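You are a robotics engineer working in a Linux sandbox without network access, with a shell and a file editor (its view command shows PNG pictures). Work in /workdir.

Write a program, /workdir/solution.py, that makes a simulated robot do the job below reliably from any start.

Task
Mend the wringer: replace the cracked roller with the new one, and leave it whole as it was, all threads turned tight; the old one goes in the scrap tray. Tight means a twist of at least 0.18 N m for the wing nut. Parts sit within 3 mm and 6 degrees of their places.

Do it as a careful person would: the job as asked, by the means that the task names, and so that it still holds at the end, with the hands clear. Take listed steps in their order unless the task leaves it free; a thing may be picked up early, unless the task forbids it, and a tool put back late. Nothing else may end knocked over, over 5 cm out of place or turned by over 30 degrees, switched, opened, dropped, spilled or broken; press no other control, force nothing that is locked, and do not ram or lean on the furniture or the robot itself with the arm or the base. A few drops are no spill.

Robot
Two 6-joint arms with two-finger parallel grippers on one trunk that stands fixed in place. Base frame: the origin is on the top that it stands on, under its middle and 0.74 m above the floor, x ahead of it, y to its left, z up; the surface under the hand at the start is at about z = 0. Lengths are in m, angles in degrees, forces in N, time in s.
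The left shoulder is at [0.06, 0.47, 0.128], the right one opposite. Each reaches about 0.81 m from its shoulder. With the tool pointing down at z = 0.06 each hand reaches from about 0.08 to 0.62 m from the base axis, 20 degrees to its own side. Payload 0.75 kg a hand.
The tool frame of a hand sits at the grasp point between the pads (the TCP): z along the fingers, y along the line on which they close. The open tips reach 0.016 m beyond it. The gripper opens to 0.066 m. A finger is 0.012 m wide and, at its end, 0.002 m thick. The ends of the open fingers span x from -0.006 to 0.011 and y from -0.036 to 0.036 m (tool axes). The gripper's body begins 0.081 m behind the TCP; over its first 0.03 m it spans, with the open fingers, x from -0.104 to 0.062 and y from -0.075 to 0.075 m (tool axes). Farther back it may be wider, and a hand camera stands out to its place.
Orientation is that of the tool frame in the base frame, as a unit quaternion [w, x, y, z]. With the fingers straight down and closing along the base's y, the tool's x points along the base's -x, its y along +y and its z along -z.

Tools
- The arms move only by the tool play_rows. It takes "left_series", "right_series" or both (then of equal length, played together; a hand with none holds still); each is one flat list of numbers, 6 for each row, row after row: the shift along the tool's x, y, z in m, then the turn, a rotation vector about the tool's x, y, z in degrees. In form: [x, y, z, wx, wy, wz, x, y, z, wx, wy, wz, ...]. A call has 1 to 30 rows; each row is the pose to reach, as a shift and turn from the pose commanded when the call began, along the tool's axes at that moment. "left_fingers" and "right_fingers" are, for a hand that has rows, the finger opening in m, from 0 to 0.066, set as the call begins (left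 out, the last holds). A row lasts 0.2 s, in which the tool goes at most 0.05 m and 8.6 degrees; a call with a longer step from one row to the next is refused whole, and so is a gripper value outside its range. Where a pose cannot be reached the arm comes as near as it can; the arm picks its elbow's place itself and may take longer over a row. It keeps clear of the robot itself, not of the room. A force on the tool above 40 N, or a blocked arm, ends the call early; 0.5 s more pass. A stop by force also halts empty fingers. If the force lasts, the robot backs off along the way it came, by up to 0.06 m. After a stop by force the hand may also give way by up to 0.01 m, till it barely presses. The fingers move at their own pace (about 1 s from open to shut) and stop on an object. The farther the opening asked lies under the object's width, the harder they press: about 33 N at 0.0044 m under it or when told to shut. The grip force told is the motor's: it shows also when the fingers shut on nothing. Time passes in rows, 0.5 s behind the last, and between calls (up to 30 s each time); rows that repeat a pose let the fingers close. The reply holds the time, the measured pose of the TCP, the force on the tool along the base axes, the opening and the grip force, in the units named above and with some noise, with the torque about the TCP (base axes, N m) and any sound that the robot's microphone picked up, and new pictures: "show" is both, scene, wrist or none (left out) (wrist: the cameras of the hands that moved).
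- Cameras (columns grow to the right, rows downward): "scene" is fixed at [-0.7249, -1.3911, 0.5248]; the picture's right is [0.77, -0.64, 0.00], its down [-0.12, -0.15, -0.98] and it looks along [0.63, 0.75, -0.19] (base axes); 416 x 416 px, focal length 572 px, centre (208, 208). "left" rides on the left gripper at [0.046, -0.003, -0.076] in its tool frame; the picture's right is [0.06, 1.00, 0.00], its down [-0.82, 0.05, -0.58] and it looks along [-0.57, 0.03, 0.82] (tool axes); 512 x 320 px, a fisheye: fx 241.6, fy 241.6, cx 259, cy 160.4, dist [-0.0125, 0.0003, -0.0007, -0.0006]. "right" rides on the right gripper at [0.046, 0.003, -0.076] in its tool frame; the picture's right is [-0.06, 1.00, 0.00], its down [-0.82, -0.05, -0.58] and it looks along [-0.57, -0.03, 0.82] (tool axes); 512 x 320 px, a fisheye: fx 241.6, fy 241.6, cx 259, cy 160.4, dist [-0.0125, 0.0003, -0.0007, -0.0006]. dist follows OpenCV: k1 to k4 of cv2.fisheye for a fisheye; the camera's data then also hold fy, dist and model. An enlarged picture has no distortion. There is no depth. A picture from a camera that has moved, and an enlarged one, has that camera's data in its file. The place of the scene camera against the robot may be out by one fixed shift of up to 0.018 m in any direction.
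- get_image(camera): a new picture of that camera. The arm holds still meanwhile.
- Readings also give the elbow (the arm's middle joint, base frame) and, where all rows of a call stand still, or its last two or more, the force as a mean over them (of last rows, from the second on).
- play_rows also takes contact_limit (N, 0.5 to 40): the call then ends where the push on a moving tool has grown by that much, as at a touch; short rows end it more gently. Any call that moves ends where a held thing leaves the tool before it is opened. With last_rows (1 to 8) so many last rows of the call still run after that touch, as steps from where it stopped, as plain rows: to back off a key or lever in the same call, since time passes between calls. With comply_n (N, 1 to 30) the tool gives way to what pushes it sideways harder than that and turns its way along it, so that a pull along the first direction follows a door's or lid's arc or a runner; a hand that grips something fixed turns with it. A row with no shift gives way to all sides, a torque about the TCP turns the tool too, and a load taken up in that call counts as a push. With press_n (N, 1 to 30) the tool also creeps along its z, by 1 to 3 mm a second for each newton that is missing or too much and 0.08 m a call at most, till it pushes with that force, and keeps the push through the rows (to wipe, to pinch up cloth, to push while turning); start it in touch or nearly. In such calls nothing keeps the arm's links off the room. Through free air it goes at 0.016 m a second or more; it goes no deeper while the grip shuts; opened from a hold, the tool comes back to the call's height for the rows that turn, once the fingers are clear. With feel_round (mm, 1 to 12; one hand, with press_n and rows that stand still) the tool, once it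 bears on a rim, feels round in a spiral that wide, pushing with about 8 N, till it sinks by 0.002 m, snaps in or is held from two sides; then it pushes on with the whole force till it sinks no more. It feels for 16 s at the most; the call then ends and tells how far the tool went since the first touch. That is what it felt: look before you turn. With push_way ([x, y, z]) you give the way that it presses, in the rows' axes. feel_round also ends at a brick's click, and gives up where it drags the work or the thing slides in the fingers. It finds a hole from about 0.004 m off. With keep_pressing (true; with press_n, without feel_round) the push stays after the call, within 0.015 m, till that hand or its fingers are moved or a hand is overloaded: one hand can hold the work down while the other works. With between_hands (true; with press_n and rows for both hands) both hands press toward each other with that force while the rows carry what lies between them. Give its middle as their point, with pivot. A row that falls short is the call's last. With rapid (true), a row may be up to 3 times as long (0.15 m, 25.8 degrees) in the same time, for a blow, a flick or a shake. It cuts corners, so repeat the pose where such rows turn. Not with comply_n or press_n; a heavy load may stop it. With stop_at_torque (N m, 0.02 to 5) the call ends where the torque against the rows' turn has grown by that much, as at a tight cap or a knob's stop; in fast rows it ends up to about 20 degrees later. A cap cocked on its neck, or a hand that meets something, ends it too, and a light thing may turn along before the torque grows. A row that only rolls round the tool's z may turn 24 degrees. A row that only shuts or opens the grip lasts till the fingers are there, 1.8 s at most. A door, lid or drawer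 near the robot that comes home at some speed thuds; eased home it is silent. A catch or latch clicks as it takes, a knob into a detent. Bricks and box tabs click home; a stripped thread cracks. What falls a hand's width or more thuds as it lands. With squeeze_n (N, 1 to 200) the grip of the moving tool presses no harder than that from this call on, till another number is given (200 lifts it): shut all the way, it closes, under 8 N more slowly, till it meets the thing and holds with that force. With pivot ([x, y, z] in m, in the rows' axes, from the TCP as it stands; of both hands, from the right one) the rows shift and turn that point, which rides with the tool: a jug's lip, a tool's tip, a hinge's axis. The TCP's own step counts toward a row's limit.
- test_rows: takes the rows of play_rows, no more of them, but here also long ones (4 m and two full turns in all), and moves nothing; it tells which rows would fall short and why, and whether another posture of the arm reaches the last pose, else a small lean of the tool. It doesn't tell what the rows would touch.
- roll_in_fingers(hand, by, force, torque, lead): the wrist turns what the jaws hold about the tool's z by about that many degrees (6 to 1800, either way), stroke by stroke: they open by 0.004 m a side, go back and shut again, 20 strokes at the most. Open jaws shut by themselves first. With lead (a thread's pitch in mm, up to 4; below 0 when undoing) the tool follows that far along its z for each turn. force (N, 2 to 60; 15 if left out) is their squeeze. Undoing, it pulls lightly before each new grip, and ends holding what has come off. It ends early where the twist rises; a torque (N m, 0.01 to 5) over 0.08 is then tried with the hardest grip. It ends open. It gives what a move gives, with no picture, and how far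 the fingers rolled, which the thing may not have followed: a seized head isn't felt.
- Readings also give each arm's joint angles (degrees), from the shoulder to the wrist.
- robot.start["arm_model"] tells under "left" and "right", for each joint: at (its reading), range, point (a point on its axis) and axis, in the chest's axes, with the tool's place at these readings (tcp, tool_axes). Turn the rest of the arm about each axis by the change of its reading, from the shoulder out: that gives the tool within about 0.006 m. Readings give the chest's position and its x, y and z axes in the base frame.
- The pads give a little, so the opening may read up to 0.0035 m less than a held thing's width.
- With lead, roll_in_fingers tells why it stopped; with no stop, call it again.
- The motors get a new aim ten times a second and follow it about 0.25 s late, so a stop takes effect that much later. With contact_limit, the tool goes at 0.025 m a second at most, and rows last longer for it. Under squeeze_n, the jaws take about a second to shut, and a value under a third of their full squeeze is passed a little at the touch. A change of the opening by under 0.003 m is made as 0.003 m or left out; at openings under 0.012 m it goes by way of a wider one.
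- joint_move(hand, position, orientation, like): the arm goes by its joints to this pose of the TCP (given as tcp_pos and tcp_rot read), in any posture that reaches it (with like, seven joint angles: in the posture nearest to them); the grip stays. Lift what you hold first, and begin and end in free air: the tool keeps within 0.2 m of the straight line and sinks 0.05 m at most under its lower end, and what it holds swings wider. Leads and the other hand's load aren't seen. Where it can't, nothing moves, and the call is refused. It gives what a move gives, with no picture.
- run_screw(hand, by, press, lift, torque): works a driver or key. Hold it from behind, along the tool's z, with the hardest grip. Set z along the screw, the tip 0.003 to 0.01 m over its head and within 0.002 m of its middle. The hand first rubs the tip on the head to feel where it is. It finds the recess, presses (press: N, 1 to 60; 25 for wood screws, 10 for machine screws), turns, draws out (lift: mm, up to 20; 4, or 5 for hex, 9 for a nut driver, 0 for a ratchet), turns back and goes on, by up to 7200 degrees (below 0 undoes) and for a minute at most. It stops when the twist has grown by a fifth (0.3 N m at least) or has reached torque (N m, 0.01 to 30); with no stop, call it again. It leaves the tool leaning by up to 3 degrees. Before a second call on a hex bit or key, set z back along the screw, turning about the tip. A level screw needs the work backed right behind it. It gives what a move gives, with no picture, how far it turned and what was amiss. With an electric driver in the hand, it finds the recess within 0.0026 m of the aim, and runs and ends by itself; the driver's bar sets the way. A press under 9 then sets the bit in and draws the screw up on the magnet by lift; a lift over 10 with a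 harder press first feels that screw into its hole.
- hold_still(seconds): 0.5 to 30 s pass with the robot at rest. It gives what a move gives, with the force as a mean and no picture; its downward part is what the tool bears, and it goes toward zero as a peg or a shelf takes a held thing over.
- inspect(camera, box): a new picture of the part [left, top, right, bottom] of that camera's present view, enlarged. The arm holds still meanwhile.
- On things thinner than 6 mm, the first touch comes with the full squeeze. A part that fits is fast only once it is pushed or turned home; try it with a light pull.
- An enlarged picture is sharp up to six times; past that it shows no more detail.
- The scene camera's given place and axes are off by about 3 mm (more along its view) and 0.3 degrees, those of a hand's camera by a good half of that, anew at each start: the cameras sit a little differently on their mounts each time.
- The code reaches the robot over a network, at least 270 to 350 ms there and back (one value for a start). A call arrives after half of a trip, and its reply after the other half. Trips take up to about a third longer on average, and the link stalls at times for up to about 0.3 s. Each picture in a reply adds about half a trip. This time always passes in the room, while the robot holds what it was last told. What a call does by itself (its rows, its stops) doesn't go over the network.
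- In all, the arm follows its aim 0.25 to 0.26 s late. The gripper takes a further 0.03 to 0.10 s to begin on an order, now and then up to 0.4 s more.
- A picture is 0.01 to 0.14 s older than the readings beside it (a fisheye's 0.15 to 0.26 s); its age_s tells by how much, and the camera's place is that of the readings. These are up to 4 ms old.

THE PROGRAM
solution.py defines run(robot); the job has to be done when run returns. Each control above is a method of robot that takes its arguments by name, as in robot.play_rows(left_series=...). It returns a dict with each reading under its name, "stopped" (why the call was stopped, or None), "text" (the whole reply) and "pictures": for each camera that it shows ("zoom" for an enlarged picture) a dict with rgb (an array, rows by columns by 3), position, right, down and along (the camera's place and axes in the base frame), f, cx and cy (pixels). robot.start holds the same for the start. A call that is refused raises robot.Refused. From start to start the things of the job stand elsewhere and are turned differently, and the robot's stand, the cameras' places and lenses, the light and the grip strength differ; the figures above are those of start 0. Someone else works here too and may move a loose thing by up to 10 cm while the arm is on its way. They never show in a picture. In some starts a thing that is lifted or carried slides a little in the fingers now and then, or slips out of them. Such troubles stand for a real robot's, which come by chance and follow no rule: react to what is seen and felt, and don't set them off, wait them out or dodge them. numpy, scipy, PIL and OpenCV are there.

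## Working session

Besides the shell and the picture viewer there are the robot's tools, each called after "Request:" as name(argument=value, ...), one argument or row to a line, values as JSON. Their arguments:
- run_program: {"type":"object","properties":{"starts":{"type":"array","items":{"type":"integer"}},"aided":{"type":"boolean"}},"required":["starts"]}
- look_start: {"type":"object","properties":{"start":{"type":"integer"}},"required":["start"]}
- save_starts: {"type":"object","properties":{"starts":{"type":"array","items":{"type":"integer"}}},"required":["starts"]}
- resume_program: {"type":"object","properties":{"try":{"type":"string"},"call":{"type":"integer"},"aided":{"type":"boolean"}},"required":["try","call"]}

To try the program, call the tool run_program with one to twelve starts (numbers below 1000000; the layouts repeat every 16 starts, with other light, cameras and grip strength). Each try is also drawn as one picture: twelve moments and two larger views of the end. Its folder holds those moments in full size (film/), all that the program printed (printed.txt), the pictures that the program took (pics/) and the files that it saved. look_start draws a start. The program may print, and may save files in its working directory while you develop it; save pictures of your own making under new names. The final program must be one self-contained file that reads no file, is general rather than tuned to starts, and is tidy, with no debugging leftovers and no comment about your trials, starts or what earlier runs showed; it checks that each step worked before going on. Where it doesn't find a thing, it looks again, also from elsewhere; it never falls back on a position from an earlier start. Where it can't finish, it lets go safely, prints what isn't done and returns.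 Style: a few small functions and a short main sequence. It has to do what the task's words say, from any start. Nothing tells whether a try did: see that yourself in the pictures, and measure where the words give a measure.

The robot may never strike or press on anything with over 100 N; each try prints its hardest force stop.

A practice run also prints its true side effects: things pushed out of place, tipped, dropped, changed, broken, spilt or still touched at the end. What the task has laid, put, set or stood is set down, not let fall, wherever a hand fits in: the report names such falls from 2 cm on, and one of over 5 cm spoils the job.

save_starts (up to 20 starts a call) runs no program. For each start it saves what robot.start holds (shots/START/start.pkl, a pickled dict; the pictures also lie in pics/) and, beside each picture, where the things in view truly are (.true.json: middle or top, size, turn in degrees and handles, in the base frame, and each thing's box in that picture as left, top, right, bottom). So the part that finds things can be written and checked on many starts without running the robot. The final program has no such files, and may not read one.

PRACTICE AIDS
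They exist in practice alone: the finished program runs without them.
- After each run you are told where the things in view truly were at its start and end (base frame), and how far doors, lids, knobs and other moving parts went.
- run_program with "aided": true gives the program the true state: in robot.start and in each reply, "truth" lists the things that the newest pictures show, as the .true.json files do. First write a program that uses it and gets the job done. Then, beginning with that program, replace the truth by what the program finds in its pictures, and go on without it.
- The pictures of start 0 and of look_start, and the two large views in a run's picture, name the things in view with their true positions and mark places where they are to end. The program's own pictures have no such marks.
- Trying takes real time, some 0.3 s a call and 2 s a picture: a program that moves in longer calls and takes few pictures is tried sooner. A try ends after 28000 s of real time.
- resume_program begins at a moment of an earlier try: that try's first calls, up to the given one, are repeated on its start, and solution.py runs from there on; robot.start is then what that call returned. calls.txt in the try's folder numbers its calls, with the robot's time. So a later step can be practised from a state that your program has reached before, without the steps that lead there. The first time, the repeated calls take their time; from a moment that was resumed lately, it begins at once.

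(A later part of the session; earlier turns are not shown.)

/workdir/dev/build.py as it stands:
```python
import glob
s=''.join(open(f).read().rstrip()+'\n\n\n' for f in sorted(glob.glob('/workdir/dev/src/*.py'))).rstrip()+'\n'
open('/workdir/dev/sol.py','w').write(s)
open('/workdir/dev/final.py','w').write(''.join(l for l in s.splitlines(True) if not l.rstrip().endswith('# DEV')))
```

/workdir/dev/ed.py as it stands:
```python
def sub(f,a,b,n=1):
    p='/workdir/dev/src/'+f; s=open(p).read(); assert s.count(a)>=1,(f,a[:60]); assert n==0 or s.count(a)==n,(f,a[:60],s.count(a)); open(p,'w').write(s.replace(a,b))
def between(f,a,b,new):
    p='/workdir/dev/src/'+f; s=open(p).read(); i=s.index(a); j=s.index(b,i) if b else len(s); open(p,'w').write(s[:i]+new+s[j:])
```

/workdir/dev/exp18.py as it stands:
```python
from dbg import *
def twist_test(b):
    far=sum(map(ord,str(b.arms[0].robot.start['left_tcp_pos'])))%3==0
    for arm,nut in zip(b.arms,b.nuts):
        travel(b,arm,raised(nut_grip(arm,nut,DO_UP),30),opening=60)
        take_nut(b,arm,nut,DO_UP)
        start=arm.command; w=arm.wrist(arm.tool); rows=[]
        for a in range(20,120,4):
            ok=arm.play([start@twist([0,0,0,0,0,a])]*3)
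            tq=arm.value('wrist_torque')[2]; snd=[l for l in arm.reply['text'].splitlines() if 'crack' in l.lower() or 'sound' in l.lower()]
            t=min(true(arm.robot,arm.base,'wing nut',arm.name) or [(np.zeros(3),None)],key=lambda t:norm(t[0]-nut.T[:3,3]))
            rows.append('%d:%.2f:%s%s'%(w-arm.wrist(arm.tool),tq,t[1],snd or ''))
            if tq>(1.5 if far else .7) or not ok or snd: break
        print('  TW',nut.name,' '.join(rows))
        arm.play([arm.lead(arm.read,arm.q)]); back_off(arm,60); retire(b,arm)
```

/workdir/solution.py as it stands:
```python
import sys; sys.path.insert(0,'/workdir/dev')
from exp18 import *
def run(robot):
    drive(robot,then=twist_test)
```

Request:
run_program(
  starts=[204,205,206,207,208,211],
  aided=true,
)

```text
start 204: the program ran to its end; ended at 1889 s after 926 calls; force stops 0; side effects: none; picture: runs/034_start204/film.png
truly, at the start (base frame, m): new roller middle [0.204, 0.224, 0.031], turned -15.0 degrees; pressure bar middle [0.31, -0.06, 0.165], turned -90.0 degrees; sprung bearing middle [0.31, 0.071, 0.13], turned -90.0 degrees; sprung bearing middle [0.31, -0.192, 0.13], turned -90.0 degrees; wing nut middle [0.31, 0.1, 0.184], turned -90.0 degrees; wing nut middle [0.31, -0.22, 0.184], turned -90.0 degrees; cracked roller middle [0.31, -0.06, 0.102], turned -90.0 degrees; scrap top [0.36, -0.39, 0.004], turned -90.0 degrees; wringer handwheel middle [0.31, -0.09, 0.057], turned to 0.0 degrees (shut 0.0, open 360.0); wringer leaflet middle [0.512, -0.072, 0.133], turned -83.0 degrees; scrap tray middle [0.36, -0.39, 0.015], turned -90.0 degrees; roller cradle middle [0.259, 0.221, 0.021], turned 10.0 degrees
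truly, at the end (base frame, m): new roller middle [0.31, -0.06, 0.103], turned -90.0 degrees; pressure bar middle [0.311, -0.059, 0.165], turned -90.0 degrees; sprung bearing middle [0.311, 0.072, 0.13], turned -90.0 degrees; sprung bearing middle [0.309, -0.191, 0.131], turned -90.0 degrees; wing nut middle [0.31, 0.1, 0.184], turned -159.0 degrees; wing nut middle [0.31, -0.22, 0.184], turned 118.0 degrees; cracked roller middle [0.361, -0.388, 0.027], turned -180.0 degrees; scrap top [0.361, -0.39, 0.004], turned -90.0 degrees; scrap tray middle [0.361, -0.39, 0.015], turned -90.0 degrees; roller cradle middle [0.258, 0.221, 0.021], turned 10.0 degrees; wringer handwheel middle [0.31, -0.09, 0.057], turned to 0.0 degrees (shut 0.0, open 360.0); wringer leaflet middle [0.512, -0.072, 0.133], turned -83.0 degrees
truly, parts that move: wringer handwheel turns from 0 (shut) to 360 (open) degrees: 0 at the start, 0 to 0 on the way, 0 at the end
reached step 16 calls 926 real 2984 s cpu 112
the thread did not take the left wing nut @ 585

start 205: the program ran to its end; ended at 1796 s after 929 calls; force stops 0; side effects: none; picture: runs/034_start205/film.png
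truly, at the start (base frame, m): new roller middle [0.268, 0.16, 0.023], turned 4.0 degrees; pressure bar middle [0.31, -0.06, 0.165], turned -90.0 degrees; sprung bearing middle [0.31, 0.071, 0.13], turned -90.0 degrees; sprung bearing middle [0.31, -0.192, 0.13], turned -90.0 degrees; wing nut middle [0.31, 0.1, 0.184], turned -90.0 degrees; wing nut middle [0.31, -0.22, 0.184], turned -90.0 degrees; cracked roller middle [0.31, -0.06, 0.102], turned -90.0 degrees; scrap top [0.36, -0.39, 0.004], turned -90.0 degrees; wringer handwheel middle [0.31, -0.09, 0.057], turned to 0.0 degrees (shut 0.0, open 360.0); wringer leaflet middle [0.528, -0.101, 0.133], turned -95.0 degrees; roller cradle middle [0.336, 0.234, 0.021], turned -7.0 degrees; scrap tray middle [0.36, -0.39, 0.015], turned -90.0 degrees
truly, at the end (base frame, m): new roller middle [0.309, -0.06, 0.102], turned -90.0 degrees; pressure bar middle [0.309, -0.06, 0.165], turned -90.0 degrees; sprung bearing middle [0.31, 0.072, 0.13], turned -91.0 degrees; sprung bearing middle [0.31, -0.191, 0.13], turned -91.0 degrees; wing nut middle [0.31, 0.1, 0.184], turned 23.0 degrees; wing nut middle [0.31, -0.22, 0.184], turned 121.0 degrees; cracked roller middle [0.364, -0.389, 0.027], turned -180.0 degrees; scrap top [0.36, -0.39, 0.004], turned -90.0 degrees; scrap tray middle [0.36, -0.39, 0.015], turned -90.0 degrees; roller cradle middle [0.336, 0.234, 0.021], turned -7.0 degrees; wringer handwheel middle [0.31, -0.09, 0.057], turned to 0.0 degrees (shut 0.0, open 360.0); wringer leaflet middle [0.528, -0.101, 0.133], turned -95.0 degrees
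truly, parts that move: wringer handwheel turns from 0 (shut) to 360 (open) degrees: 0 at the start, 0 to 0 on the way, 0 at the end
reached step 16 calls 929 real 2916 s cpu 111
the right bearing did not go home @ 500 | the right bearing did not go home @ 515

start 206: the program ran to its end; ended at 1746 s after 882 calls; force stops 0; side effects: none; picture: runs/034_start206/film.png
truly, at the start (base frame, m): new roller middle [0.2, 0.159, 0.027], turned -141.0 degrees; pressure bar middle [0.31, -0.01, 0.165], turned -90.0 degrees; sprung bearing middle [0.31, 0.122, 0.13], turned -90.0 degrees; sprung bearing middle [0.31, -0.142, 0.13], turned -90.0 degrees; wing nut middle [0.31, 0.15, 0.184], turned -90.0 degrees; wing nut middle [0.31, -0.17, 0.184], turned -90.0 degrees; cracked roller middle [0.31, -0.01, 0.102], turned -90.0 degrees; scrap top [0.36, -0.34, 0.004], turned -90.0 degrees; wringer handwheel middle [0.31, -0.04, 0.057], turned to 0.0 degrees (shut 0.0, open 360.0); scrap tray middle [0.36, -0.34, 0.015], turned -90.0 degrees; roller cradle middle [0.249, 0.254, 0.021], turned 5.0 degrees; wringer leaflet middle [0.565, -0.018, 0.133], turned -103.0 degrees
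truly, at the end (base frame, m): new roller middle [0.309, -0.01, 0.103], turned 90.0 degrees; pressure bar middle [0.31, -0.009, 0.165], turned -90.0 degrees; sprung bearing middle [0.31, 0.122, 0.13], turned 91.0 degrees; sprung bearing middle [0.311, -0.141, 0.13], turned -90.0 degrees; wing nut middle [0.31, 0.15, 0.184], turned -154.0 degrees; wing nut middle [0.31, -0.17, 0.184], turned -50.0 degrees; cracked roller middle [0.362, -0.34, 0.027], turned 180.0 degrees; scrap top [0.362, -0.339, 0.004], turned -90.0 degrees; scrap tray middle [0.362, -0.339, 0.015], turned -90.0 degrees; roller cradle middle [0.249, 0.254, 0.021], turned 5.0 degrees; wringer handwheel middle [0.31, -0.04, 0.057], turned to 0.0 degrees (shut 0.0, open 360.0)
truly, parts that move: wringer handwheel turns from 0 (shut) to 360 (open) degrees: 0 at the start, 0 to 0 on the way, 0 at the end
reached step 16 calls 882 real 2794 s cpu 131
the left bearing has slipped out of the fingers @ 292

start 207: the program ran to its end; ended at 1815 s after 944 calls; force stops 0; side effects: none; picture: runs/034_start207/film.png
truly, at the start (base frame, m): new roller middle [0.137, 0.283, 0.031], turned 33.0 degrees; pressure bar middle [0.26, 0.09, 0.165], turned -90.0 degrees; sprung bearing middle [0.26, 0.222, 0.13], turned -90.0 degrees; sprung bearing middle [0.26, -0.042, 0.13], turned -90.0 degrees; wing nut middle [0.26, 0.25, 0.184], turned -90.0 degrees; wing nut middle [0.26, -0.07, 0.184], turned -90.0 degrees; cracked roller middle [0.26, 0.09, 0.102], turned -90.0 degrees; scrap top [0.31, -0.24, 0.004], turned -90.0 degrees; roller cradle middle [0.199, 0.312, 0.021], turned 2.0 degrees; wringer handwheel middle [0.26, 0.06, 0.057], turned to 0.0 degrees (shut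 0.0, open 360.0); wringer leaflet middle [0.482, 0.083, 0.133], turned -91.0 degrees; scrap tray middle [0.31, -0.24, 0.015], turned -90.0 degrees
truly, at the end (base frame, m): new roller middle [0.259, 0.09, 0.102], turned -90.0 degrees; pressure bar middle [0.261, 0.09, 0.165], turned -90.0 degrees; sprung bearing middle [0.26, 0.222, 0.13], turned -90.0 degrees; sprung bearing middle [0.26, -0.042, 0.13], turned -90.0 degrees; wing nut middle [0.26, 0.25, 0.184], turned -25.0 degrees; wing nut middle [0.26, -0.07, 0.184], turned 112.0 degrees; cracked roller middle [0.312, -0.236, 0.027], turned -180.0 degrees; scrap top [0.311, -0.239, 0.004], turned -90.0 degrees; roller cradle middle [0.199, 0.312, 0.021], turned 2.0 degrees; scrap tray middle [0.311, -0.239, 0.015], turned -90.0 degrees; wringer handwheel middle [0.26, 0.06, 0.057], turned to 0.0 degrees (shut 0.0, open 360.0); wringer leaflet middle [0.482, 0.083, 0.133], turned -91.0 degrees
truly, parts that move: wringer handwheel turns from 0 (shut) to 360 (open) degrees: 0 at the start, 0 to 0 on the way, 0 at the end
reached step 16 calls 944 real 3059 s cpu 121
the left wing nut did not go home @ 561 | the right wing nut did not go home @ 690

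start 208: the program ran to its end; ended at 1755 s after 903 calls; force stops 0; side effects: none; picture: runs/034_start208/film.png
truly, at the start (base frame, m): new roller middle [0.311, 0.174, 0.028], turned 35.0 degrees; pressure bar middle [0.31, -0.06, 0.165], turned -90.0 degrees; wing nut middle [0.31, 0.1, 0.184], turned -90.0 degrees; wing nut middle [0.31, -0.22, 0.184], turned -90.0 degrees; cracked roller middle [0.31, -0.06, 0.102], turned -90.0 degrees; scrap top [0.36, -0.39, 0.004], turned -90.0 degrees; wringer handwheel middle [0.31, -0.09, 0.057], turned to 0.0 degrees (shut 0.0, open 360.0); scrap tray middle [0.36, -0.39, 0.015], turned -90.0 degrees; wringer leaflet middle [0.587, -0.032, 0.133], turned -95.0 degrees; roller cradle middle [0.379, 0.241, 0.021], turned 1.0 degrees
truly, at the end (base frame, m): new roller middle [0.309, -0.059, 0.102], turned 90.0 degrees; pressure bar middle [0.31, -0.059, 0.165], turned -90.0 degrees; sprung bearing middle [0.31, 0.072, 0.13], turned -90.0 degrees; sprung bearing middle [0.31, -0.192, 0.13], turned -90.0 degrees; wing nut middle [0.31, 0.1, 0.184], turned -157.0 degrees; wing nut middle [0.31, -0.22, 0.184], turned -60.0 degrees; cracked roller middle [0.363, -0.389, 0.027], turned 0.0 degrees; scrap top [0.361, -0.389, 0.004], turned -90.0 degrees; scrap tray middle [0.361, -0.389, 0.015], turned -90.0 degrees; roller cradle middle [0.378, 0.241, 0.021], turned 1.0 degrees; wringer handwheel middle [0.31, -0.09, 0.057], turned to 0.0 degrees (shut 0.0, open 360.0)
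truly, parts that move: wringer handwheel turns from 0 (shut) to 360 (open) degrees: 0 at the start, 0 to 0 on the way, 0 at the end
reached step 16 calls 903 real 2844 s cpu 113

start 211: the program ran to its end; ended at 1887 s after 919 calls; force stops 0; side effects: none; picture: runs/034_start211/film.png
truly, at the start (base frame, m): new roller middle [0.259, 0.102, 0.023], turned -157.0 degrees; pressure bar middle [0.31, -0.11, 0.165], turned -90.0 degrees; sprung bearing middle [0.31, 0.021, 0.13], turned -90.0 degrees; sprung bearing middle [0.31, -0.242, 0.13], turned -90.0 degrees; wing nut middle [0.31, 0.05, 0.184], turned -90.0 degrees; wing nut middle [0.31, -0.27, 0.184], turned -90.0 degrees; cracked roller middle [0.31, -0.11, 0.102], turned -90.0 degrees; scrap top [0.36, -0.44, 0.004], turned -90.0 degrees; wringer handwheel middle [0.31, -0.14, 0.057], turned to 0.0 degrees (shut 0.0, open 360.0); scrap tray middle [0.36, -0.44, 0.015], turned -90.0 degrees; wringer leaflet middle [0.583, -0.108, 0.133], turned -88.0 degrees; roller cradle middle [0.291, 0.218, 0.021], turned 21.0 degrees
truly, at the end (base frame, m): new roller middle [0.31, -0.111, 0.102], turned -90.0 degrees; pressure bar middle [0.311, -0.11, 0.165], turned -90.0 degrees; sprung bearing middle [0.31, 0.021, 0.13], turned -90.0 degrees; wing nut middle [0.31, 0.05, 0.184], turned -9.0 degrees; wing nut middle [0.31, -0.27, 0.184], turned -72.0 degrees; cracked roller middle [0.366, -0.44, 0.027], turned -180.0 degrees; scrap top [0.36, -0.44, 0.004], turned -90.0 degrees; scrap tray middle [0.36, -0.44, 0.015], turned -90.0 degrees; roller cradle middle [0.291, 0.218, 0.021], turned 21.0 degrees; wringer handwheel middle [0.31, -0.14, 0.057], turned to 0.0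 degrees (shut 0.0, open 360.0)
truly, parts that move: wringer handwheel turns from 0 (shut) to 360 (open) degrees: 0 at the start, 0 to 0 on the way, 0 at the end
reached step 16 calls 919 real 3042 s cpu 117
the right wing nut did not go home @ 706
```

```bash
cd /workdir; cp dev/old/final32.py solution.py; for d in runs/034*; do echo $d; awk '/^## 1[34]/{printf "\n"} /  twist/{gsub(/[][]/," "); printf "%s:%s ", $2,$5}' $d/detail.txt; echo; grep "  TW" $d/detail.txt | sed 's/ wing nut//; s/\.0 / /g' | cut -c1-400; done
```

```text
runs/034_start204

16:0.03 18:0.02 20:0.12 22:0.17 24:0.21 26:0.33 28:0.38 30:0.42 32:0.42 34:0.39 36:0.37 38:0.37 40:0.42 42:0.5 44:0.51 
16:0.04 18:-0.04 20:0.07 22:0.15 24:0.28 26:0.33 28:0.35 30:0.44 32:0.57 
  TW left 19:0.03:-148 23:0.20:-148 27:0.39:-148 30:0.36:-148 35:0.31:-148 39:0.43:-149 42:0.59:-152 46:0.68:-155 50:0.80:-159.0
  TW right 20:0.05:125 23:0.19:125 27:0.40:125 31:0.30:125 35:0.32:125 38:0.55:124 42:0.66:121 46:0.73:118.0
runs/034_start205

16:0.06 18:0.03 20:0.03 22:0.15 24:0.23 26:0.28 28:0.33 30:0.33 32:0.43 34:0.34 36:0.32 38:0.31 40:0.33 42:0.33 44:0.48 46:0.45 48:0.52 
16:-0.02 18:0.03 20:0.13 22:0.18 24:0.23 26:0.33 28:0.33 30:0.46 32:0.46 34:0.49 36:0.54 
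  TW left 19:0.02:31 23:0.18:31 27:0.35:31 31:0.33:31 34:0.33:31 38:0.40:30 42:0.62:27 46:0.76:24.0
  TW right 19:0.06:128 23:0.27:128 26:0.36:128 30:0.51:128 34:0.62:125 38:0.72:121.0
runs/034_start206

16:0.12 18:0. 20:0.08 22:0.16 24:0.21 26:0.25 28:0.29 30:0.34 32:0.32 34:0.36 36:0.39 38:0.41 40:0.36 42:0.34 44:0.35 46:0.43 48:0.49 50:0.51 
16:0.05 18:0.04 20:0.07 22:0.04 24:0.27 26:0.35 28:0.41 30:0.4 32:0.44 34:0.55 
  TW left 19:0.06:-143 23:0.22:-143 27:0.33:-144 30:0.46:-144 34:0.61:-147 38:0.68:-150 42:0.78:-153.0
  TW right 19:0.04:-39 23:0.24:-39 27:0.39:-40 30:0.45:-40 35:0.60:-43 38:0.69:-46 42:0.81:-50.0
runs/034_start207

16:0.03 18:-0.02 20:0.08 22:0.11 24:0.27 26:0.32 28:0.36 30:0.34 32:0.44 34:0.48 36:0.49 38:0.55 
16:0.04 18:0. 20:0.06 22:0.09 24:0.22 26:0.31 28:0.34 30:0.43 32:0.51 
  TW left 19:0.09:38 23:0.24:38 26:0.42:38 31:0.36:38 35:0.37:38 39:0.44:36 42:0.68:33 46:0.77:29 50:0.86:25 54:0.77:21 57:0.98:18 61:0.78:14 65:1.11:11 69:0.90:7 73:0.87:3 77:0.93:-1 81:0.98:-5 85:1.17:-8 89:1.03:-12 94:0.76:-17 97:0.93:-20 100:1.50:-22 104:1.67:-24.0
  TW right 19:0.02:151 23:0.25:151 27:0.36:151 30:0.55:150 34:0.58:147 38:0.68:144 42:0.84:140 45:0.99:137 50:0.54:134 54:0.61:134 57:1.04:131 61:1.21:128 65:1.25:124 68:1.35:120 72:1.40:117 76:1.56:113.0
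runs/034_start208

16:0.06 18:0.05 20:0.14 22:0.2 24:0.3 26:0.33 28:0.37 30:0.42 32:0.42 34:0.41 36:0.35 38:0.37 40:0.43 42:0.46 44:0.54 
16:0.05 18:0.06 20:0.07 22:0.23 24:0.28 26:0.31 28:0.41 30:0.38 32:0.36 34:0.33 36:0.34 38:0.36 40:0.46 42:0.56 
  TW left 19:0.09:-148 23:0.25:-148 26:0.39:-148 30:0.33:-148 34:0.36:-148 38:0.57:-149 42:0.66:-153 46:0.75:-156.0
  TW right 19:0.03:-49 23:0.20:-49 26:0.35:-49 30:0.32:-49 34:0.35:-49 38:0.40:-50 42:0.61:-53 46:0.59:-57 50:0.84:-60.0
runs/034_start211

16:0.04 18:0.04 20:0.11 22:0.18 24:0.23 26:0.27 28:0.34 30:0.3 32:0.31 34:0.31 36:0.41 38:0.6 
16:0.05 18:-0.01 20:0.07 22:0.18 24:0.26 26:0.32 28:0.34 30:0.43 32:0.58 
  TW left 19:0.05:11 23:0.22:11 27:0.34:11 31:0.28:11 35:0.26:11 39:0.57:9 43:0.47:6 47:0.61:2 51:0.54:-1 55:0.58:-5 58:0.75:-9.0
  TW right 19:0.07:-67 23:0.18:-67 27:0.37:-67 30:0.48:-67 34:0.48:-68 38:0.48:-68 42:0.67:-69 46:1.04:-72.0
```

```bash
cd /workdir/dev; python3 -c "
from ed import *
sub('g_job.py','FINAL_TWIST = .5 ','FINAL_TWIST = .6 ')" && python3 build.py && cp sol.py old/sol33.py && cp final.py old/final33.py && cp final.py ../solution.py; cd ..; grep -c "DEV\|workdir" solution.py; awk 'length>120' solution.py | wc -l; python3 -c "import solution; print(solution.FINAL_TWIST)"; diff dev/old/final31.py solution.py | grep -c '^[<>]'; grep -n "#" solution.py | grep -v -- "-----" | cut -c1-150
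```

```text
0
0
0.6
49
107:# Logarithms of red/green, blue/green and green.
547:        self.range[4, 0] = 12  # a straight wrist would have to spin to follow the tool
1025:# Margins round the hand, and room between the part and the open fingers.
1027:# The directions in which the hand may rise from the two ends of a way.
1373:FINAL_TWIST = .6  # N m as read, the wrist's friction included
```

Request:
run_program(
  starts=[2012,2013,2014,2015,2016,2017,2018,2019,2020,2021,2022,2023],
)

```text
start 2012: the program ran to its end; ended at 1720 s after 851 calls; force stops 0; side effects: none; picture: runs/035_start2012/film.png
truly, at the start (base frame, m): new roller middle [0.204, 0.224, 0.031], turned -15.0 degrees; pressure bar middle [0.31, -0.06, 0.165], turned -90.0 degrees; sprung bearing middle [0.31, 0.071, 0.13], turned -90.0 degrees; sprung bearing middle [0.31, -0.192, 0.13], turned -90.0 degrees; wing nut middle [0.31, 0.1, 0.184], turned -90.0 degrees; wing nut middle [0.31, -0.22, 0.184], turned -90.0 degrees; cracked roller middle [0.31, -0.06, 0.102], turned -90.0 degrees; scrap top [0.36, -0.39, 0.004], turned -90.0 degrees; wringer handwheel middle [0.31, -0.09, 0.057], turned to 0.0 degrees (shut 0.0, open 360.0); wringer leaflet middle [0.512, -0.072, 0.133], turned -83.0 degrees; scrap tray middle [0.36, -0.39, 0.015], turned -90.0 degrees; roller cradle middle [0.259, 0.221, 0.021], turned 10.0 degrees
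truly, at the end (base frame, m): new roller middle [0.31, -0.06, 0.102], turned -90.0 degrees; pressure bar middle [0.31, -0.059, 0.165], turned -90.0 degrees; sprung bearing middle [0.31, 0.072, 0.13], turned -91.0 degrees; sprung bearing middle [0.31, -0.191, 0.13], turned -90.0 degrees; wing nut middle [0.31, 0.1, 0.184], turned -150.0 degrees; wing nut middle [0.31, -0.22, 0.184], turned 127.0 degrees; cracked roller middle [0.361, -0.388, 0.027], turned -180.0 degrees; scrap top [0.36, -0.39, 0.004], turned -90.0 degrees; scrap tray middle [0.36, -0.39, 0.015], turned -90.0 degrees; roller cradle middle [0.258, 0.221, 0.021], turned 10.0 degrees; wringer handwheel middle [0.31, -0.09, 0.057], turned to 0.0 degrees (shut 0.0, open 360.0); wringer leaflet middle [0.512, -0.072, 0.133], turned -83.0 degrees
truly, parts that move: wringer handwheel turns from 0 (shut) to 360 (open) degrees: 0 at the start, 0 to 0 on the way, 0 at the end
done: finding the things
done: taking off the left wing nut
done: taking off the right wing nut
done: taking out the pressure bar
done: taking out the left bearing
done: taking out the right bearing
done: scrapping the cracked roller
done: putting in the new roller
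the left bearing did not go home
done: putting in the left bearing
done: putting in the right bearing
done: putting in the pressure bar
the thread did not take the left wing nut
done: screwing on the left wing nut
the right wing nut is not where it was
done: screwing on the right wing nut
done: tightening the left wing nut
done: tightening the right wing nut
done: checking the work

start 2013: the program ran to its end; ended at 1876 s after 923 calls; force stops 0; side effects: none; picture: runs/035_start2013/film.png
truly, at the start (base frame, m): new roller middle [0.268, 0.16, 0.023], turned 4.0 degrees; pressure bar middle [0.31, -0.06, 0.165], turned -90.0 degrees; sprung bearing middle [0.31, 0.071, 0.13], turned -90.0 degrees; sprung bearing middle [0.31, -0.192, 0.13], turned -90.0 degrees; wing nut middle [0.31, 0.1, 0.184], turned -90.0 degrees; wing nut middle [0.31, -0.22, 0.184], turned -90.0 degrees; cracked roller middle [0.31, -0.06, 0.102], turned -90.0 degrees; scrap top [0.36, -0.39, 0.004], turned -90.0 degrees; wringer handwheel middle [0.31, -0.09, 0.057], turned to 0.0 degrees (shut 0.0, open 360.0); wringer leaflet middle [0.528, -0.101, 0.133], turned -95.0 degrees; roller cradle middle [0.336, 0.234, 0.021], turned -7.0 degrees; scrap tray middle [0.36, -0.39, 0.015], turned -90.0 degrees
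truly, at the end (base frame, m): new roller middle [0.31, -0.058, 0.102], turned -90.0 degrees; pressure bar middle [0.309, -0.06, 0.165], turned -90.0 degrees; sprung bearing middle [0.31, 0.071, 0.13], turned -90.0 degrees; sprung bearing middle [0.31, -0.192, 0.13], turned -90.0 degrees; wing nut middle [0.31, 0.1, 0.184], turned -149.0 degrees; wing nut middle [0.31, -0.22, 0.184], turned 128.0 degrees; cracked roller middle [0.365, -0.39, 0.027], turned -180.0 degrees; scrap top [0.361, -0.39, 0.004], turned -90.0 degrees; scrap tray middle [0.361, -0.39, 0.015], turned -90.0 degrees; roller cradle middle [0.336, 0.234, 0.021], turned -7.0 degrees; wringer handwheel middle [0.31, -0.09, 0.057], turned to 0.0 degrees (shut 0.0, open 360.0); wringer leaflet middle [0.528, -0.101, 0.133], turned -95.0 degrees
truly, parts that move: wringer handwheel turns from 0 (shut) to 360 (open) degrees: 0 at the start, 0 to 0 on the way, 0 at the end
done: finding the things
done: taking off the left wing nut
done: taking off the right wing nut
done: taking out the pressure bar
done: taking out the left bearing
done: taking out the right bearing
done: scrapping the cracked roller
done: putting in the new roller
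the left bearing did not go home
done: putting in the left bearing
done: putting in the right bearing
done: putting in the pressure bar
the left wing nut is not where it was
no hand can move the left wing nut
no hand can move the left wing nut
no hand can move the left wing nut
the left wing nut did not go home
done: screwing on the left wing nut
done: screwing on the right wing nut
done: tightening the left wing nut
done: tightening the right wing nut
done: checking the work

start 2014: the program ran to its end; ended at 1728 s after 866 calls; force stops 0; side effects: none; picture: runs/035_start2014/film.png
truly, at the start (base frame, m): new roller middle [0.2, 0.159, 0.027], turned -141.0 degrees; pressure bar middle [0.31, -0.01, 0.165], turned -90.0 degrees; sprung bearing middle [0.31, 0.121, 0.13], turned -90.0 degrees; sprung bearing middle [0.31, -0.142, 0.13], turned -90.0 degrees; wing nut middle [0.31, 0.15, 0.184], turned -90.0 degrees; wing nut middle [0.31, -0.17, 0.184], turned -90.0 degrees; cracked roller middle [0.31, -0.01, 0.102], turned -90.0 degrees; scrap top [0.36, -0.34, 0.004], turned -90.0 degrees; wringer handwheel middle [0.31, -0.04, 0.057], turned to 0.0 degrees (shut 0.0, open 360.0); roller cradle middle [0.249, 0.254, 0.021], turned 5.0 degrees; wringer leaflet middle [0.565, -0.018, 0.133], turned -103.0 degrees; scrap tray middle [0.36, -0.34, 0.015], turned -90.0 degrees
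truly, at the end (base frame, m): new roller middle [0.311, -0.01, 0.102], turned -90.0 degrees; pressure bar middle [0.311, -0.01, 0.165], turned -90.0 degrees; sprung bearing middle [0.31, 0.122, 0.13], turned -90.0 degrees; sprung bearing middle [0.31, -0.141, 0.13], turned -89.0 degrees; wing nut middle [0.31, 0.15, 0.184], turned -148.0 degrees; wing nut middle [0.31, -0.17, 0.184], turned -45.0 degrees; cracked roller middle [0.362, -0.341, 0.027], turned -180.0 degrees; scrap top [0.362, -0.34, 0.004], turned -90.0 degrees; scrap tray middle [0.362, -0.34, 0.015], turned -90.0 degrees; roller cradle middle [0.249, 0.254, 0.021], turned 5.0 degrees; wringer handwheel middle [0.31, -0.04, 0.057], turned to 0.0 degrees (shut 0.0, open 360.0)
truly, parts that move: wringer handwheel turns from 0 (shut) to 360 (open) degrees: 0 at the start, 0 to 0 on the way, 0 at the end
done: finding the things
done: taking off the left wing nut
done: taking off the right wing nut
done: taking out the pressure bar
done: taking out the left bearing
done: taking out the right bearing
done: scrapping the cracked roller
done: putting in the new roller
done: putting in the left bearing
done: putting in the right bearing
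the pressure bar did not go home
done: putting in the pressure bar
done: screwing on the left wing nut
done: screwing on the right wing nut
done: tightening the left wing nut
done: tightening the right wing nut
done: checking the work

start 2015: the program ran to its end; ended at 1870 s after 904 calls; force stops 1, the hardest at 40 N; side effects: none; picture: runs/035_start2015/film.png
truly, at the start (base frame, m): new roller middle [0.137, 0.283, 0.031], turned 33.0 degrees; pressure bar middle [0.26, 0.09, 0.165], turned -90.0 degrees; wing nut middle [0.26, 0.25, 0.184], turned -90.0 degrees; wing nut middle [0.26, -0.07, 0.184], turned -90.0 degrees; cracked roller middle [0.26, 0.09, 0.102], turned -90.0 degrees; scrap top [0.31, -0.24, 0.004], turned -90.0 degrees; roller cradle middle [0.199, 0.312, 0.021], turned 2.0 degrees; wringer handwheel middle [0.26, 0.06, 0.057], turned to 0.0 degrees (shut 0.0, open 360.0); wringer leaflet middle [0.482, 0.083, 0.133], turned -91.0 degrees; scrap tray middle [0.31, -0.24, 0.015], turned -90.0 degrees
truly, at the end (base frame, m): new roller middle [0.259, 0.09, 0.102], turned -90.0 degrees; pressure bar middle [0.261, 0.09, 0.165], turned -90.0 degrees; sprung bearing middle [0.26, 0.222, 0.13], turned -91.0 degrees; sprung bearing middle [0.261, -0.041, 0.13], turned -90.0 degrees; wing nut middle [0.26, 0.25, 0.184], turned 36.0 degrees; wing nut middle [0.26, -0.07, 0.184], turned 146.0 degrees; cracked roller middle [0.308, -0.243, 0.027], turned -1.0 degrees; scrap top [0.311, -0.24, 0.004], turned -90.0 degrees; roller cradle middle [0.198, 0.313, 0.021], turned 2.0 degrees; scrap tray middle [0.311, -0.24, 0.015], turned -90.0 degrees; wringer handwheel middle [0.26, 0.06, 0.057], turned to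 0.0 degrees (shut 0.0, open 360.0); wringer leaflet middle [0.482, 0.083, 0.133], turned -91.0 degrees
truly, parts that move: wringer handwheel turns from 0 (shut) to 360 (open) degrees: 0 at the start, 0 to 0 on the way, 0 at the end
done: finding the things
done: taking off the left wing nut
done: taking off the right wing nut
done: taking out the pressure bar
done: taking out the left bearing
done: taking out the right bearing
the right hand was stopped on its way
done: scrapping the cracked roller
done: putting in the new roller
done: putting in the left bearing
done: putting in the right bearing
done: putting in the pressure bar
done: screwing on the left wing nut
the right wing nut is not where it was
the right wing nut did not go home
the right wing nut did not go home
done: screwing on the right wing nut
done: tightening the left wing nut
done: tightening the right wing nut
done: checking the work

start 2016: the program ran to its end; ended at 1772 s after 888 calls; force stops 0; side effects: none; picture: runs/035_start2016/film.png
truly, at the start (base frame, m): new roller middle [0.311, 0.174, 0.028], turned 35.0 degrees; pressure bar middle [0.31, -0.06, 0.165], turned -90.0 degrees; sprung bearing middle [0.31, 0.071, 0.13], turned -90.0 degrees; sprung bearing middle [0.31, -0.192, 0.13], turned -90.0 degrees; wing nut middle [0.31, 0.1, 0.184], turned -90.0 degrees; wing nut middle [0.31, -0.22, 0.184], turned -90.0 degrees; cracked roller middle [0.31, -0.06, 0.102], turned -90.0 degrees; scrap top [0.36, -0.39, 0.004], turned -90.0 degrees; wringer handwheel middle [0.31, -0.09, 0.057], turned to 0.0 degrees (shut 0.0, open 360.0); roller cradle middle [0.379, 0.241, 0.021], turned 1.0 degrees; wringer leaflet middle [0.587, -0.032, 0.133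], turned -95.0 degrees; scrap tray middle [0.36, -0.39, 0.015], turned -90.0 degrees
truly, at the end (base frame, m): new roller middle [0.31, -0.06, 0.102], turned 90.0 degrees; pressure bar middle [0.31, -0.06, 0.165], turned -90.0 degrees; sprung bearing middle [0.31, 0.072, 0.13], turned -90.0 degrees; sprung bearing middle [0.31, -0.192, 0.13], turned -90.0 degrees; wing nut middle [0.31, 0.1, 0.184], turned -151.0 degrees; wing nut middle [0.31, -0.22, 0.184], turned -54.0 degrees; cracked roller middle [0.362, -0.388, 0.027], turned -179.0 degrees; scrap top [0.361, -0.39, 0.004], turned -90.0 degrees; scrap tray middle [0.361, -0.39, 0.015], turned -90.0 degrees; roller cradle middle [0.379, 0.241, 0.021], turned 1.0 degrees; wringer handwheel middle [0.31, -0.09, 0.057], turned to 0.0 degrees (shut 0.0, open 360.0)
truly, parts that move: wringer handwheel turns from 0 (shut) to 360 (open) degrees: 0 at the start, 0 to 0 on the way, 0 at the end
done: finding the things
done: taking off the left wing nut
done: taking off the right wing nut
done: taking out the pressure bar
done: taking out the left bearing
done: taking out the right bearing
done: scrapping the cracked roller
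done: putting in the new roller
the left bearing did not go home
the left bearing did not go home
done: putting in the left bearing
done: putting in the right bearing
done: putting in the pressure bar
done: screwing on the left wing nut
done: screwing on the right wing nut
done: tightening the left wing nut
done: tightening the right wing nut
done: checking the work

start 2017: the program ran to its end; ended at 1702 s after 831 calls; force stops 0; side effects: none; picture: runs/035_start2017/film.png
truly, at the start (base frame, m): new roller middle [0.244, 0.158, 0.023], turned -180.0 degrees; pressure bar middle [0.31, -0.06, 0.165], turned -90.0 degrees; sprung bearing middle [0.31, 0.071, 0.13], turned -90.0 degrees; sprung bearing middle [0.31, -0.192, 0.13], turned -90.0 degrees; wing nut middle [0.31, 0.1, 0.184], turned -90.0 degrees; wing nut middle [0.31, -0.22, 0.184], turned -90.0 degrees; cracked roller middle [0.31, -0.06, 0.102], turned -90.0 degrees; scrap top [0.36, -0.39, 0.004], turned -90.0 degrees; wringer handwheel middle [0.31, -0.09, 0.057], turned to 0.0 degrees (shut 0.0, open 360.0); roller cradle middle [0.35, 0.24, 0.021], turned 0.0 degrees; wringer leaflet middle [0.573, -0.055, 0.133], turned -93.0 degrees; scrap tray middle [0.36, -0.39, 0.015], turned -90.0 degrees
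truly, at the end (base frame, m): new roller middle [0.31, -0.06, 0.102], turned 90.0 degrees; pressure bar middle [0.309, -0.06, 0.165], turned -90.0 degrees; sprung bearing middle [0.31, 0.071, 0.13], turned -91.0 degrees; sprung bearing middle [0.31, -0.191, 0.13], turned -91.0 degrees; wing nut middle [0.31, 0.1, 0.184], turned -153.0 degrees; wing nut middle [0.31, -0.22, 0.184], turned 127.0 degrees; cracked roller middle [0.362, -0.388, 0.027], turned 180.0 degrees; scrap top [0.36, -0.39, 0.004], turned -90.0 degrees; scrap tray middle [0.36, -0.39, 0.015], turned -90.0 degrees; roller cradle middle [0.35, 0.24, 0.021], turned 0.0 degrees; wringer handwheel middle [0.31, -0.09, 0.057], turned to 0.0 degrees (shut 0.0, open 360.0)
truly, parts that move: wringer handwheel turns from 0 (shut) to 360 (open) degrees: 0 at the start, 0 to 0 on the way, 0 at the end
done: finding the things
done: taking off the left wing nut
done: taking off the right wing nut
done: taking out the pressure bar
done: taking out the left bearing
done: taking out the right bearing
done: scrapping the cracked roller
done: putting in the new roller
done: putting in the left bearing
done: putting in the right bearing
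done: putting in the pressure bar
done: screwing on the left wing nut
done: screwing on the right wing nut
done: tightening the left wing nut
done: tightening the right wing nut
done: checking the work

start 2018: the program ran to its end; ended at 2167 s after 1025 calls; force stops 0; side effects: none; picture: runs/035_start2018/film.png
truly, at the start (base frame, m): new roller middle [0.285, 0.117, 0.028], turned -135.0 degrees; pressure bar middle [0.31, -0.11, 0.165], turned -90.0 degrees; sprung bearing middle [0.31, 0.021, 0.13], turned -90.0 degrees; sprung bearing middle [0.31, -0.242, 0.13], turned -90.0 degrees; wing nut middle [0.31, 0.05, 0.184], turned -90.0 degrees; wing nut middle [0.31, -0.27, 0.184], turned -90.0 degrees; cracked roller middle [0.31, -0.11, 0.102], turned -90.0 degrees; scrap top [0.36, -0.44, 0.004], turned -90.0 degrees; wringer handwheel middle [0.31, -0.14, 0.057], turned to 0.0 degrees (shut 0.0, open 360.0); wringer leaflet middle [0.535, -0.097, 0.133], turned -84.0 degrees; roller cradle middle [0.317, 0.201, 0.021], turned 6.0 degrees; scrap tray middle [0.36, -0.44, 0.015], turned -90.0 degrees
truly, at the end (base frame, m): new roller middle [0.311, -0.11, 0.102], turned -90.0 degrees; pressure bar middle [0.311, -0.11, 0.165], turned -90.0 degrees; sprung bearing middle [0.309, 0.021, 0.13], turned -90.0 degrees; sprung bearing middle [0.31, -0.241, 0.13], turned -91.0 degrees; wing nut middle [0.31, 0.05, 0.184], turned 9.0 degrees; wing nut middle [0.31, -0.27, 0.184], turned -62.0 degrees; cracked roller middle [0.36, -0.438, 0.027], turned -180.0 degrees; scrap top [0.36, -0.44, 0.004], turned -90.0 degrees; scrap tray middle [0.36, -0.44, 0.015], turned -90.0 degrees; wringer handwheel middle [0.31, -0.14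, 0.057], turned to 0.0 degrees (shut 0.0, open 360.0); roller cradle middle [0.317, 0.201, 0.021], turned 6.0 degrees; wringer leaflet middle [0.535, -0.097, 0.133], turned -84.0 degrees
truly, parts that move: wringer handwheel turns from 0 (shut) to 360 (open) degrees: 0 at the start, 0 to 0 on the way, 0 at the end
done: finding the things
done: taking off the left wing nut
done: taking off the right wing nut
done: taking out the pressure bar
the fingers did not get the left bearing
done: taking out the left bearing
done: taking out the right bearing
done: scrapping the cracked roller
done: putting in the new roller
the left bearing did not go home
done: putting in the left bearing
the right bearing did not go home
done: putting in the right bearing
done: putting in the pressure bar
the thread did not take the left wing nut
the left wing nut did not go home
the left wing nut did not go home
the left wing nut did not go home
done: screwing on the left wing nut
the right wing nut is not where it was
the right wing nut did not go home
done: screwing on the right wing nut
done: tightening the left wing nut
done: tightening the right wing nut
done: checking the work

start 2019: the program ran to its end; ended at 1806 s after 862 calls; force stops 0; side effects: none; picture: runs/035_start2019/film.png
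truly, at the start (base frame, m): new roller middle [0.259, 0.102, 0.023], turned -157.0 degrees; pressure bar middle [0.31, -0.11, 0.165], turned -90.0 degrees; sprung bearing middle [0.31, 0.021, 0.13], turned -90.0 degrees; sprung bearing middle [0.31, -0.242, 0.13], turned -90.0 degrees; wing nut middle [0.31, 0.05, 0.184], turned -90.0 degrees; wing nut middle [0.31, -0.27, 0.184], turned -90.0 degrees; cracked roller middle [0.31, -0.11, 0.102], turned -90.0 degrees; scrap top [0.36, -0.44, 0.004], turned -90.0 degrees; wringer handwheel middle [0.31, -0.14, 0.057], turned to 0.0 degrees (shut 0.0, open 360.0); roller cradle middle [0.291, 0.218, 0.021], turned 21.0 degrees; scrap tray middle [0.36, -0.44, 0.015], turned -90.0 degrees; wringer leaflet middle [0.583, -0.108, 0.133], turned -88.0 degrees
truly, at the end (base frame, m): new roller middle [0.31, -0.11, 0.102], turned -90.0 degrees; pressure bar middle [0.311, -0.11, 0.165], turned -90.0 degrees; sprung bearing middle [0.31, 0.022, 0.13], turned -90.0 degrees; sprung bearing middle [0.31, -0.242, 0.13], turned -90.0 degrees; wing nut middle [0.31, 0.05, 0.184], turned 23.0 degrees; wing nut middle [0.31, -0.27, 0.184], turned -59.0 degrees; cracked roller middle [0.365, -0.44, 0.027], turned -180.0 degrees; scrap top [0.36, -0.44, 0.004], turned -90.0 degrees; scrap tray middle [0.36, -0.44, 0.015], turned -90.0 degrees; roller cradle middle [0.291, 0.218, 0.021], turned 21.0 degrees; wringer handwheel middle [0.31, -0.14, 0.057], turned to 0.0 degrees (shut 0.0, open 360.0)
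truly, parts that move: wringer handwheel turns from 0 (shut) to 360 (open) degrees: 0 at the start, 0 to 0 on the way, 0 at the end
done: finding the things
done: taking off the left wing nut
done: taking off the right wing nut
done: taking out the pressure bar
done: taking out the left bearing
done: taking out the right bearing
done: scrapping the cracked roller
done: putting in the new roller
done: putting in the left bearing
done: putting in the right bearing
done: putting in the pressure bar
done: screwing on the left wing nut
done: screwing on the right wing nut
done: tightening the left wing nut
done: tightening the right wing nut
done: checking the work

start 2020: the program ran to its end; ended at 1750 s after 846 calls; force stops 0; side effects: none; picture: runs/035_start2020/film.png
truly, at the start (base frame, m): new roller middle [0.14, 0.133, 0.023], turned 45.0 degrees; pressure bar middle [0.26, -0.01, 0.165], turned -90.0 degrees; sprung bearing middle [0.26, 0.122, 0.13], turned -90.0 degrees; wing nut middle [0.26, 0.15, 0.184], turned -90.0 degrees; wing nut middle [0.26, -0.17, 0.184], turned -90.0 degrees; cracked roller middle [0.26, -0.01, 0.102], turned -90.0 degrees; scrap top [0.31, -0.34, 0.004], turned -90.0 degrees; wringer handwheel middle [0.26, -0.04, 0.057], turned to 0.0 degrees (shut 0.0, open 360.0); wringer leaflet middle [0.508, 0.092, 0.133], turned -79.0 degrees; scrap tray middle [0.31, -0.34, 0.015], turned -90.0 degrees; roller cradle middle [0.195, 0.255, 0.021], turned 15.0 degrees
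truly, at the end (base frame, m): new roller middle [0.26, -0.01, 0.102], turned -90.0 degrees; pressure bar middle [0.261, -0.009, 0.165], turned -90.0 degrees; sprung bearing middle [0.26, 0.122, 0.13], turned -90.0 degrees; sprung bearing middle [0.26, -0.141, 0.13], turned -91.0 degrees; wing nut middle [0.26, 0.15, 0.184], turned -150.0 degrees; wing nut middle [0.26, -0.17, 0.184], turned 126.0 degrees; cracked roller middle [0.313, -0.34, 0.027], turned 0.0 degrees; scrap top [0.311, -0.339, 0.004], turned -90.0 degrees; scrap tray middle [0.311, -0.339, 0.015], turned -90.0 degrees; roller cradle middle [0.195, 0.256, 0.021], turned 16.0 degrees; wringer handwheel middle [0.26, -0.04, 0.057], turned to 0.0 degrees (shut 0.0, open 360.0); wringer leaflet middle [0.508, 0.092, 0.133], turned -79.0 degrees
truly, parts that move: wringer handwheel turns from 0 (shut) to 360 (open) degrees: 0 at the start, 0 to 0 on the way, 0 at the end
done: finding the things
done: taking off the left wing nut
done: taking off the right wing nut
done: taking out the pressure bar
done: taking out the left bearing
done: taking out the right bearing
done: scrapping the cracked roller
done: putting in the new roller
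done: putting in the left bearing
done: putting in the right bearing
done: putting in the pressure bar
the left wing nut did not go home
done: screwing on the left wing nut
done: screwing on the right wing nut
done: tightening the left wing nut
done: tightening the right wing nut
done: checking the work

start 2021: the program ran to its end; ended at 1702 s after 850 calls; force stops 0; side effects: none; picture: runs/035_start2021/film.png
truly, at the start (base frame, m): new roller middle [0.396, 0.15, 0.028], turned -86.0 degrees; pressure bar middle [0.31, -0.06, 0.165], turned -90.0 degrees; sprung bearing middle [0.31, 0.071, 0.13], turned -90.0 degrees; sprung bearing middle [0.31, -0.192, 0.13], turned -90.0 degrees; wing nut middle [0.31, 0.1, 0.184], turned -90.0 degrees; wing nut middle [0.31, -0.22, 0.184], turned -90.0 degrees; cracked roller middle [0.31, -0.06, 0.102], turned -90.0 degrees; scrap top [0.36, -0.39, 0.004], turned -90.0 degrees; wringer handwheel middle [0.31, -0.09, 0.057], turned to 0.0 degrees (shut 0.0, open 360.0); roller cradle middle [0.35, 0.24, 0.021], turned 0.0 degrees; wringer leaflet middle [0.53, -0.088, 0.133], turned -85.0 degrees; scrap tray middle [0.36, -0.39, 0.015], turned -90.0 degrees
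truly, at the end (base frame, m): new roller middle [0.31, -0.061, 0.102], turned -90.0 degrees; pressure bar middle [0.309, -0.06, 0.165], turned -90.0 degrees; sprung bearing middle [0.31, 0.071, 0.13], turned -90.0 degrees; sprung bearing middle [0.31, -0.192, 0.13], turned -90.0 degrees; wing nut middle [0.31, 0.1, 0.184], turned -150.0 degrees; wing nut middle [0.31, -0.22, 0.184], turned 128.0 degrees; cracked roller middle [0.361, -0.388, 0.027], turned -179.0 degrees; scrap top [0.36, -0.39, 0.004], turned -90.0 degrees; scrap tray middle [0.36, -0.39, 0.015], turned -90.0 degrees; roller cradle middle [0.35, 0.24, 0.021], turned 0.0 degrees; wringer handwheel middle [0.31, -0.09, 0.057], turned to 0.0 degrees (shut 0.0, open 360.0)
truly, parts that move: wringer handwheel turns from 0 (shut) to 360 (open) degrees: 0 at the start, 0 to 0 on the way, 0 at the end
done: finding the things
done: taking off the left wing nut
done: taking off the right wing nut
done: taking out the pressure bar
done: taking out the left bearing
done: taking out the right bearing
done: scrapping the cracked roller
done: putting in the new roller
done: putting in the left bearing
done: putting in the right bearing
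the pressure bar did not go home
done: putting in the pressure bar
done: screwing on the left wing nut
done: screwing on the right wing nut
done: tightening the left wing nut
done: tightening the right wing nut
done: checking the work

start 2022: the program ran to its end; ended at 1773 s after 885 calls; force stops 0; side effects: none; picture: runs/035_start2022/film.png
truly, at the start (base frame, m): new roller middle [0.228, 0.06, 0.023], turned 83.0 degrees; pressure bar middle [0.31, -0.06, 0.165], turned -90.0 degrees; wing nut middle [0.31, 0.1, 0.184], turned -90.0 degrees; wing nut middle [0.31, -0.22, 0.184], turned -90.0 degrees; cracked roller middle [0.31, -0.06, 0.102], turned -90.0 degrees; scrap top [0.36, -0.39, 0.004], turned -90.0 degrees; wringer handwheel middle [0.31, -0.09, 0.057], turned to 0.0 degrees (shut 0.0, open 360.0); scrap tray middle [0.36, -0.39, 0.015], turned -90.0 degrees; wringer leaflet middle [0.586, -0.103, 0.133], turned -95.0 degrees; roller cradle middle [0.35, 0.24, 0.021], turned 0.0 degrees
truly, at the end (base frame, m): new roller middle [0.309, -0.062, 0.102], turned 90.0 degrees; pressure bar middle [0.311, -0.06, 0.165], turned -90.0 degrees; sprung bearing middle [0.31, 0.071, 0.13], turned -90.0 degrees; sprung bearing middle [0.31, -0.191, 0.13], turned -90.0 degrees; wing nut middle [0.31, 0.1, 0.184], turned 6.0 degrees; wing nut middle [0.31, -0.22, 0.184], turned -53.0 degrees; cracked roller middle [0.361, -0.39, 0.027], turned 180.0 degrees; scrap top [0.36, -0.39, 0.004], turned -90.0 degrees; scrap tray middle [0.36, -0.39, 0.015], turned -90.0 degrees; roller cradle middle [0.35, 0.24, 0.021], turned 0.0 degrees; wringer handwheel middle [0.31, -0.09, 0.057], turned to 0.0 degrees (shut 0.0,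 open 360.0)
truly, parts that move: wringer handwheel turns from 0 (shut) to 360 (open) degrees: 0 at the start, 0 to 0 on the way, 0 at the end
done: finding the things
done: taking off the left wing nut
done: taking off the right wing nut
done: taking out the pressure bar
done: taking out the left bearing
done: taking out the right bearing
done: scrapping the cracked roller
done: putting in the new roller
done: putting in the left bearing
done: putting in the right bearing
the pressure bar has slipped out of the fingers
done: putting in the pressure bar
the left wing nut did not go home
done: screwing on the left wing nut
done: screwing on the right wing nut
done: tightening the left wing nut
done: tightening the right wing nut
done: checking the work

start 2023: the program ran to its end; ended at 1843 s after 884 calls; force stops 0; side effects: none; picture: runs/035_start2023/film.png
truly, at the start (base frame, m): new roller middle [0.154, 0.143, 0.023], turned 25.0 degrees; pressure bar middle [0.31, -0.06, 0.165], turned -90.0 degrees; wing nut middle [0.31, 0.1, 0.184], turned -90.0 degrees; wing nut middle [0.31, -0.22, 0.184], turned -90.0 degrees; cracked roller middle [0.31, -0.06, 0.102], turned -90.0 degrees; scrap top [0.36, -0.39, 0.004], turned -90.0 degrees; wringer handwheel middle [0.31, -0.09, 0.057], turned to 0.0 degrees (shut 0.0, open 360.0); scrap tray middle [0.36, -0.39, 0.015], turned -90.0 degrees; roller cradle middle [0.295, 0.236, 0.021], turned -14.0 degrees; wringer leaflet middle [0.59, -0.028, 0.133], turned -95.0 degrees
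truly, at the end (base frame, m): new roller middle [0.31, -0.06, 0.102], turned -90.0 degrees; pressure bar middle [0.311, -0.059, 0.165], turned -90.0 degrees; sprung bearing middle [0.31, 0.072, 0.13], turned -90.0 degrees; sprung bearing middle [0.31, -0.192, 0.13], turned -90.0 degrees; wing nut middle [0.31, 0.1, 0.184], turned 27.0 degrees; wing nut middle [0.31, -0.22, 0.184], turned -50.0 degrees; cracked roller middle [0.361, -0.389, 0.027], turned 180.0 degrees; scrap top [0.361, -0.39, 0.004], turned -90.0 degrees; scrap tray middle [0.361, -0.39, 0.015], turned -90.0 degrees; roller cradle middle [0.295, 0.236, 0.021], turned -14.0 degrees; wringer handwheel middle [0.31, -0.09, 0.057], turned to 0.0 degrees (shut 0.0, open 360.0)
truly, parts that move: wringer handwheel turns from 0 (shut) to 360 (open) degrees: 0 at the start, 0 to 0 on the way, 0 at the end
done: finding the things
done: taking off the left wing nut
done: taking off the right wing nut
done: taking out the pressure bar
done: taking out the left bearing
done: taking out the right bearing
done: scrapping the cracked roller
done: putting in the new roller
done: putting in the left bearing
done: putting in the right bearing
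done: putting in the pressure bar
the left wing nut did not go home
done: screwing on the left wing nut
done: screwing on the right wing nut
done: tightening the left wing nut
done: tightening the right wing nut
done: checking the work
```

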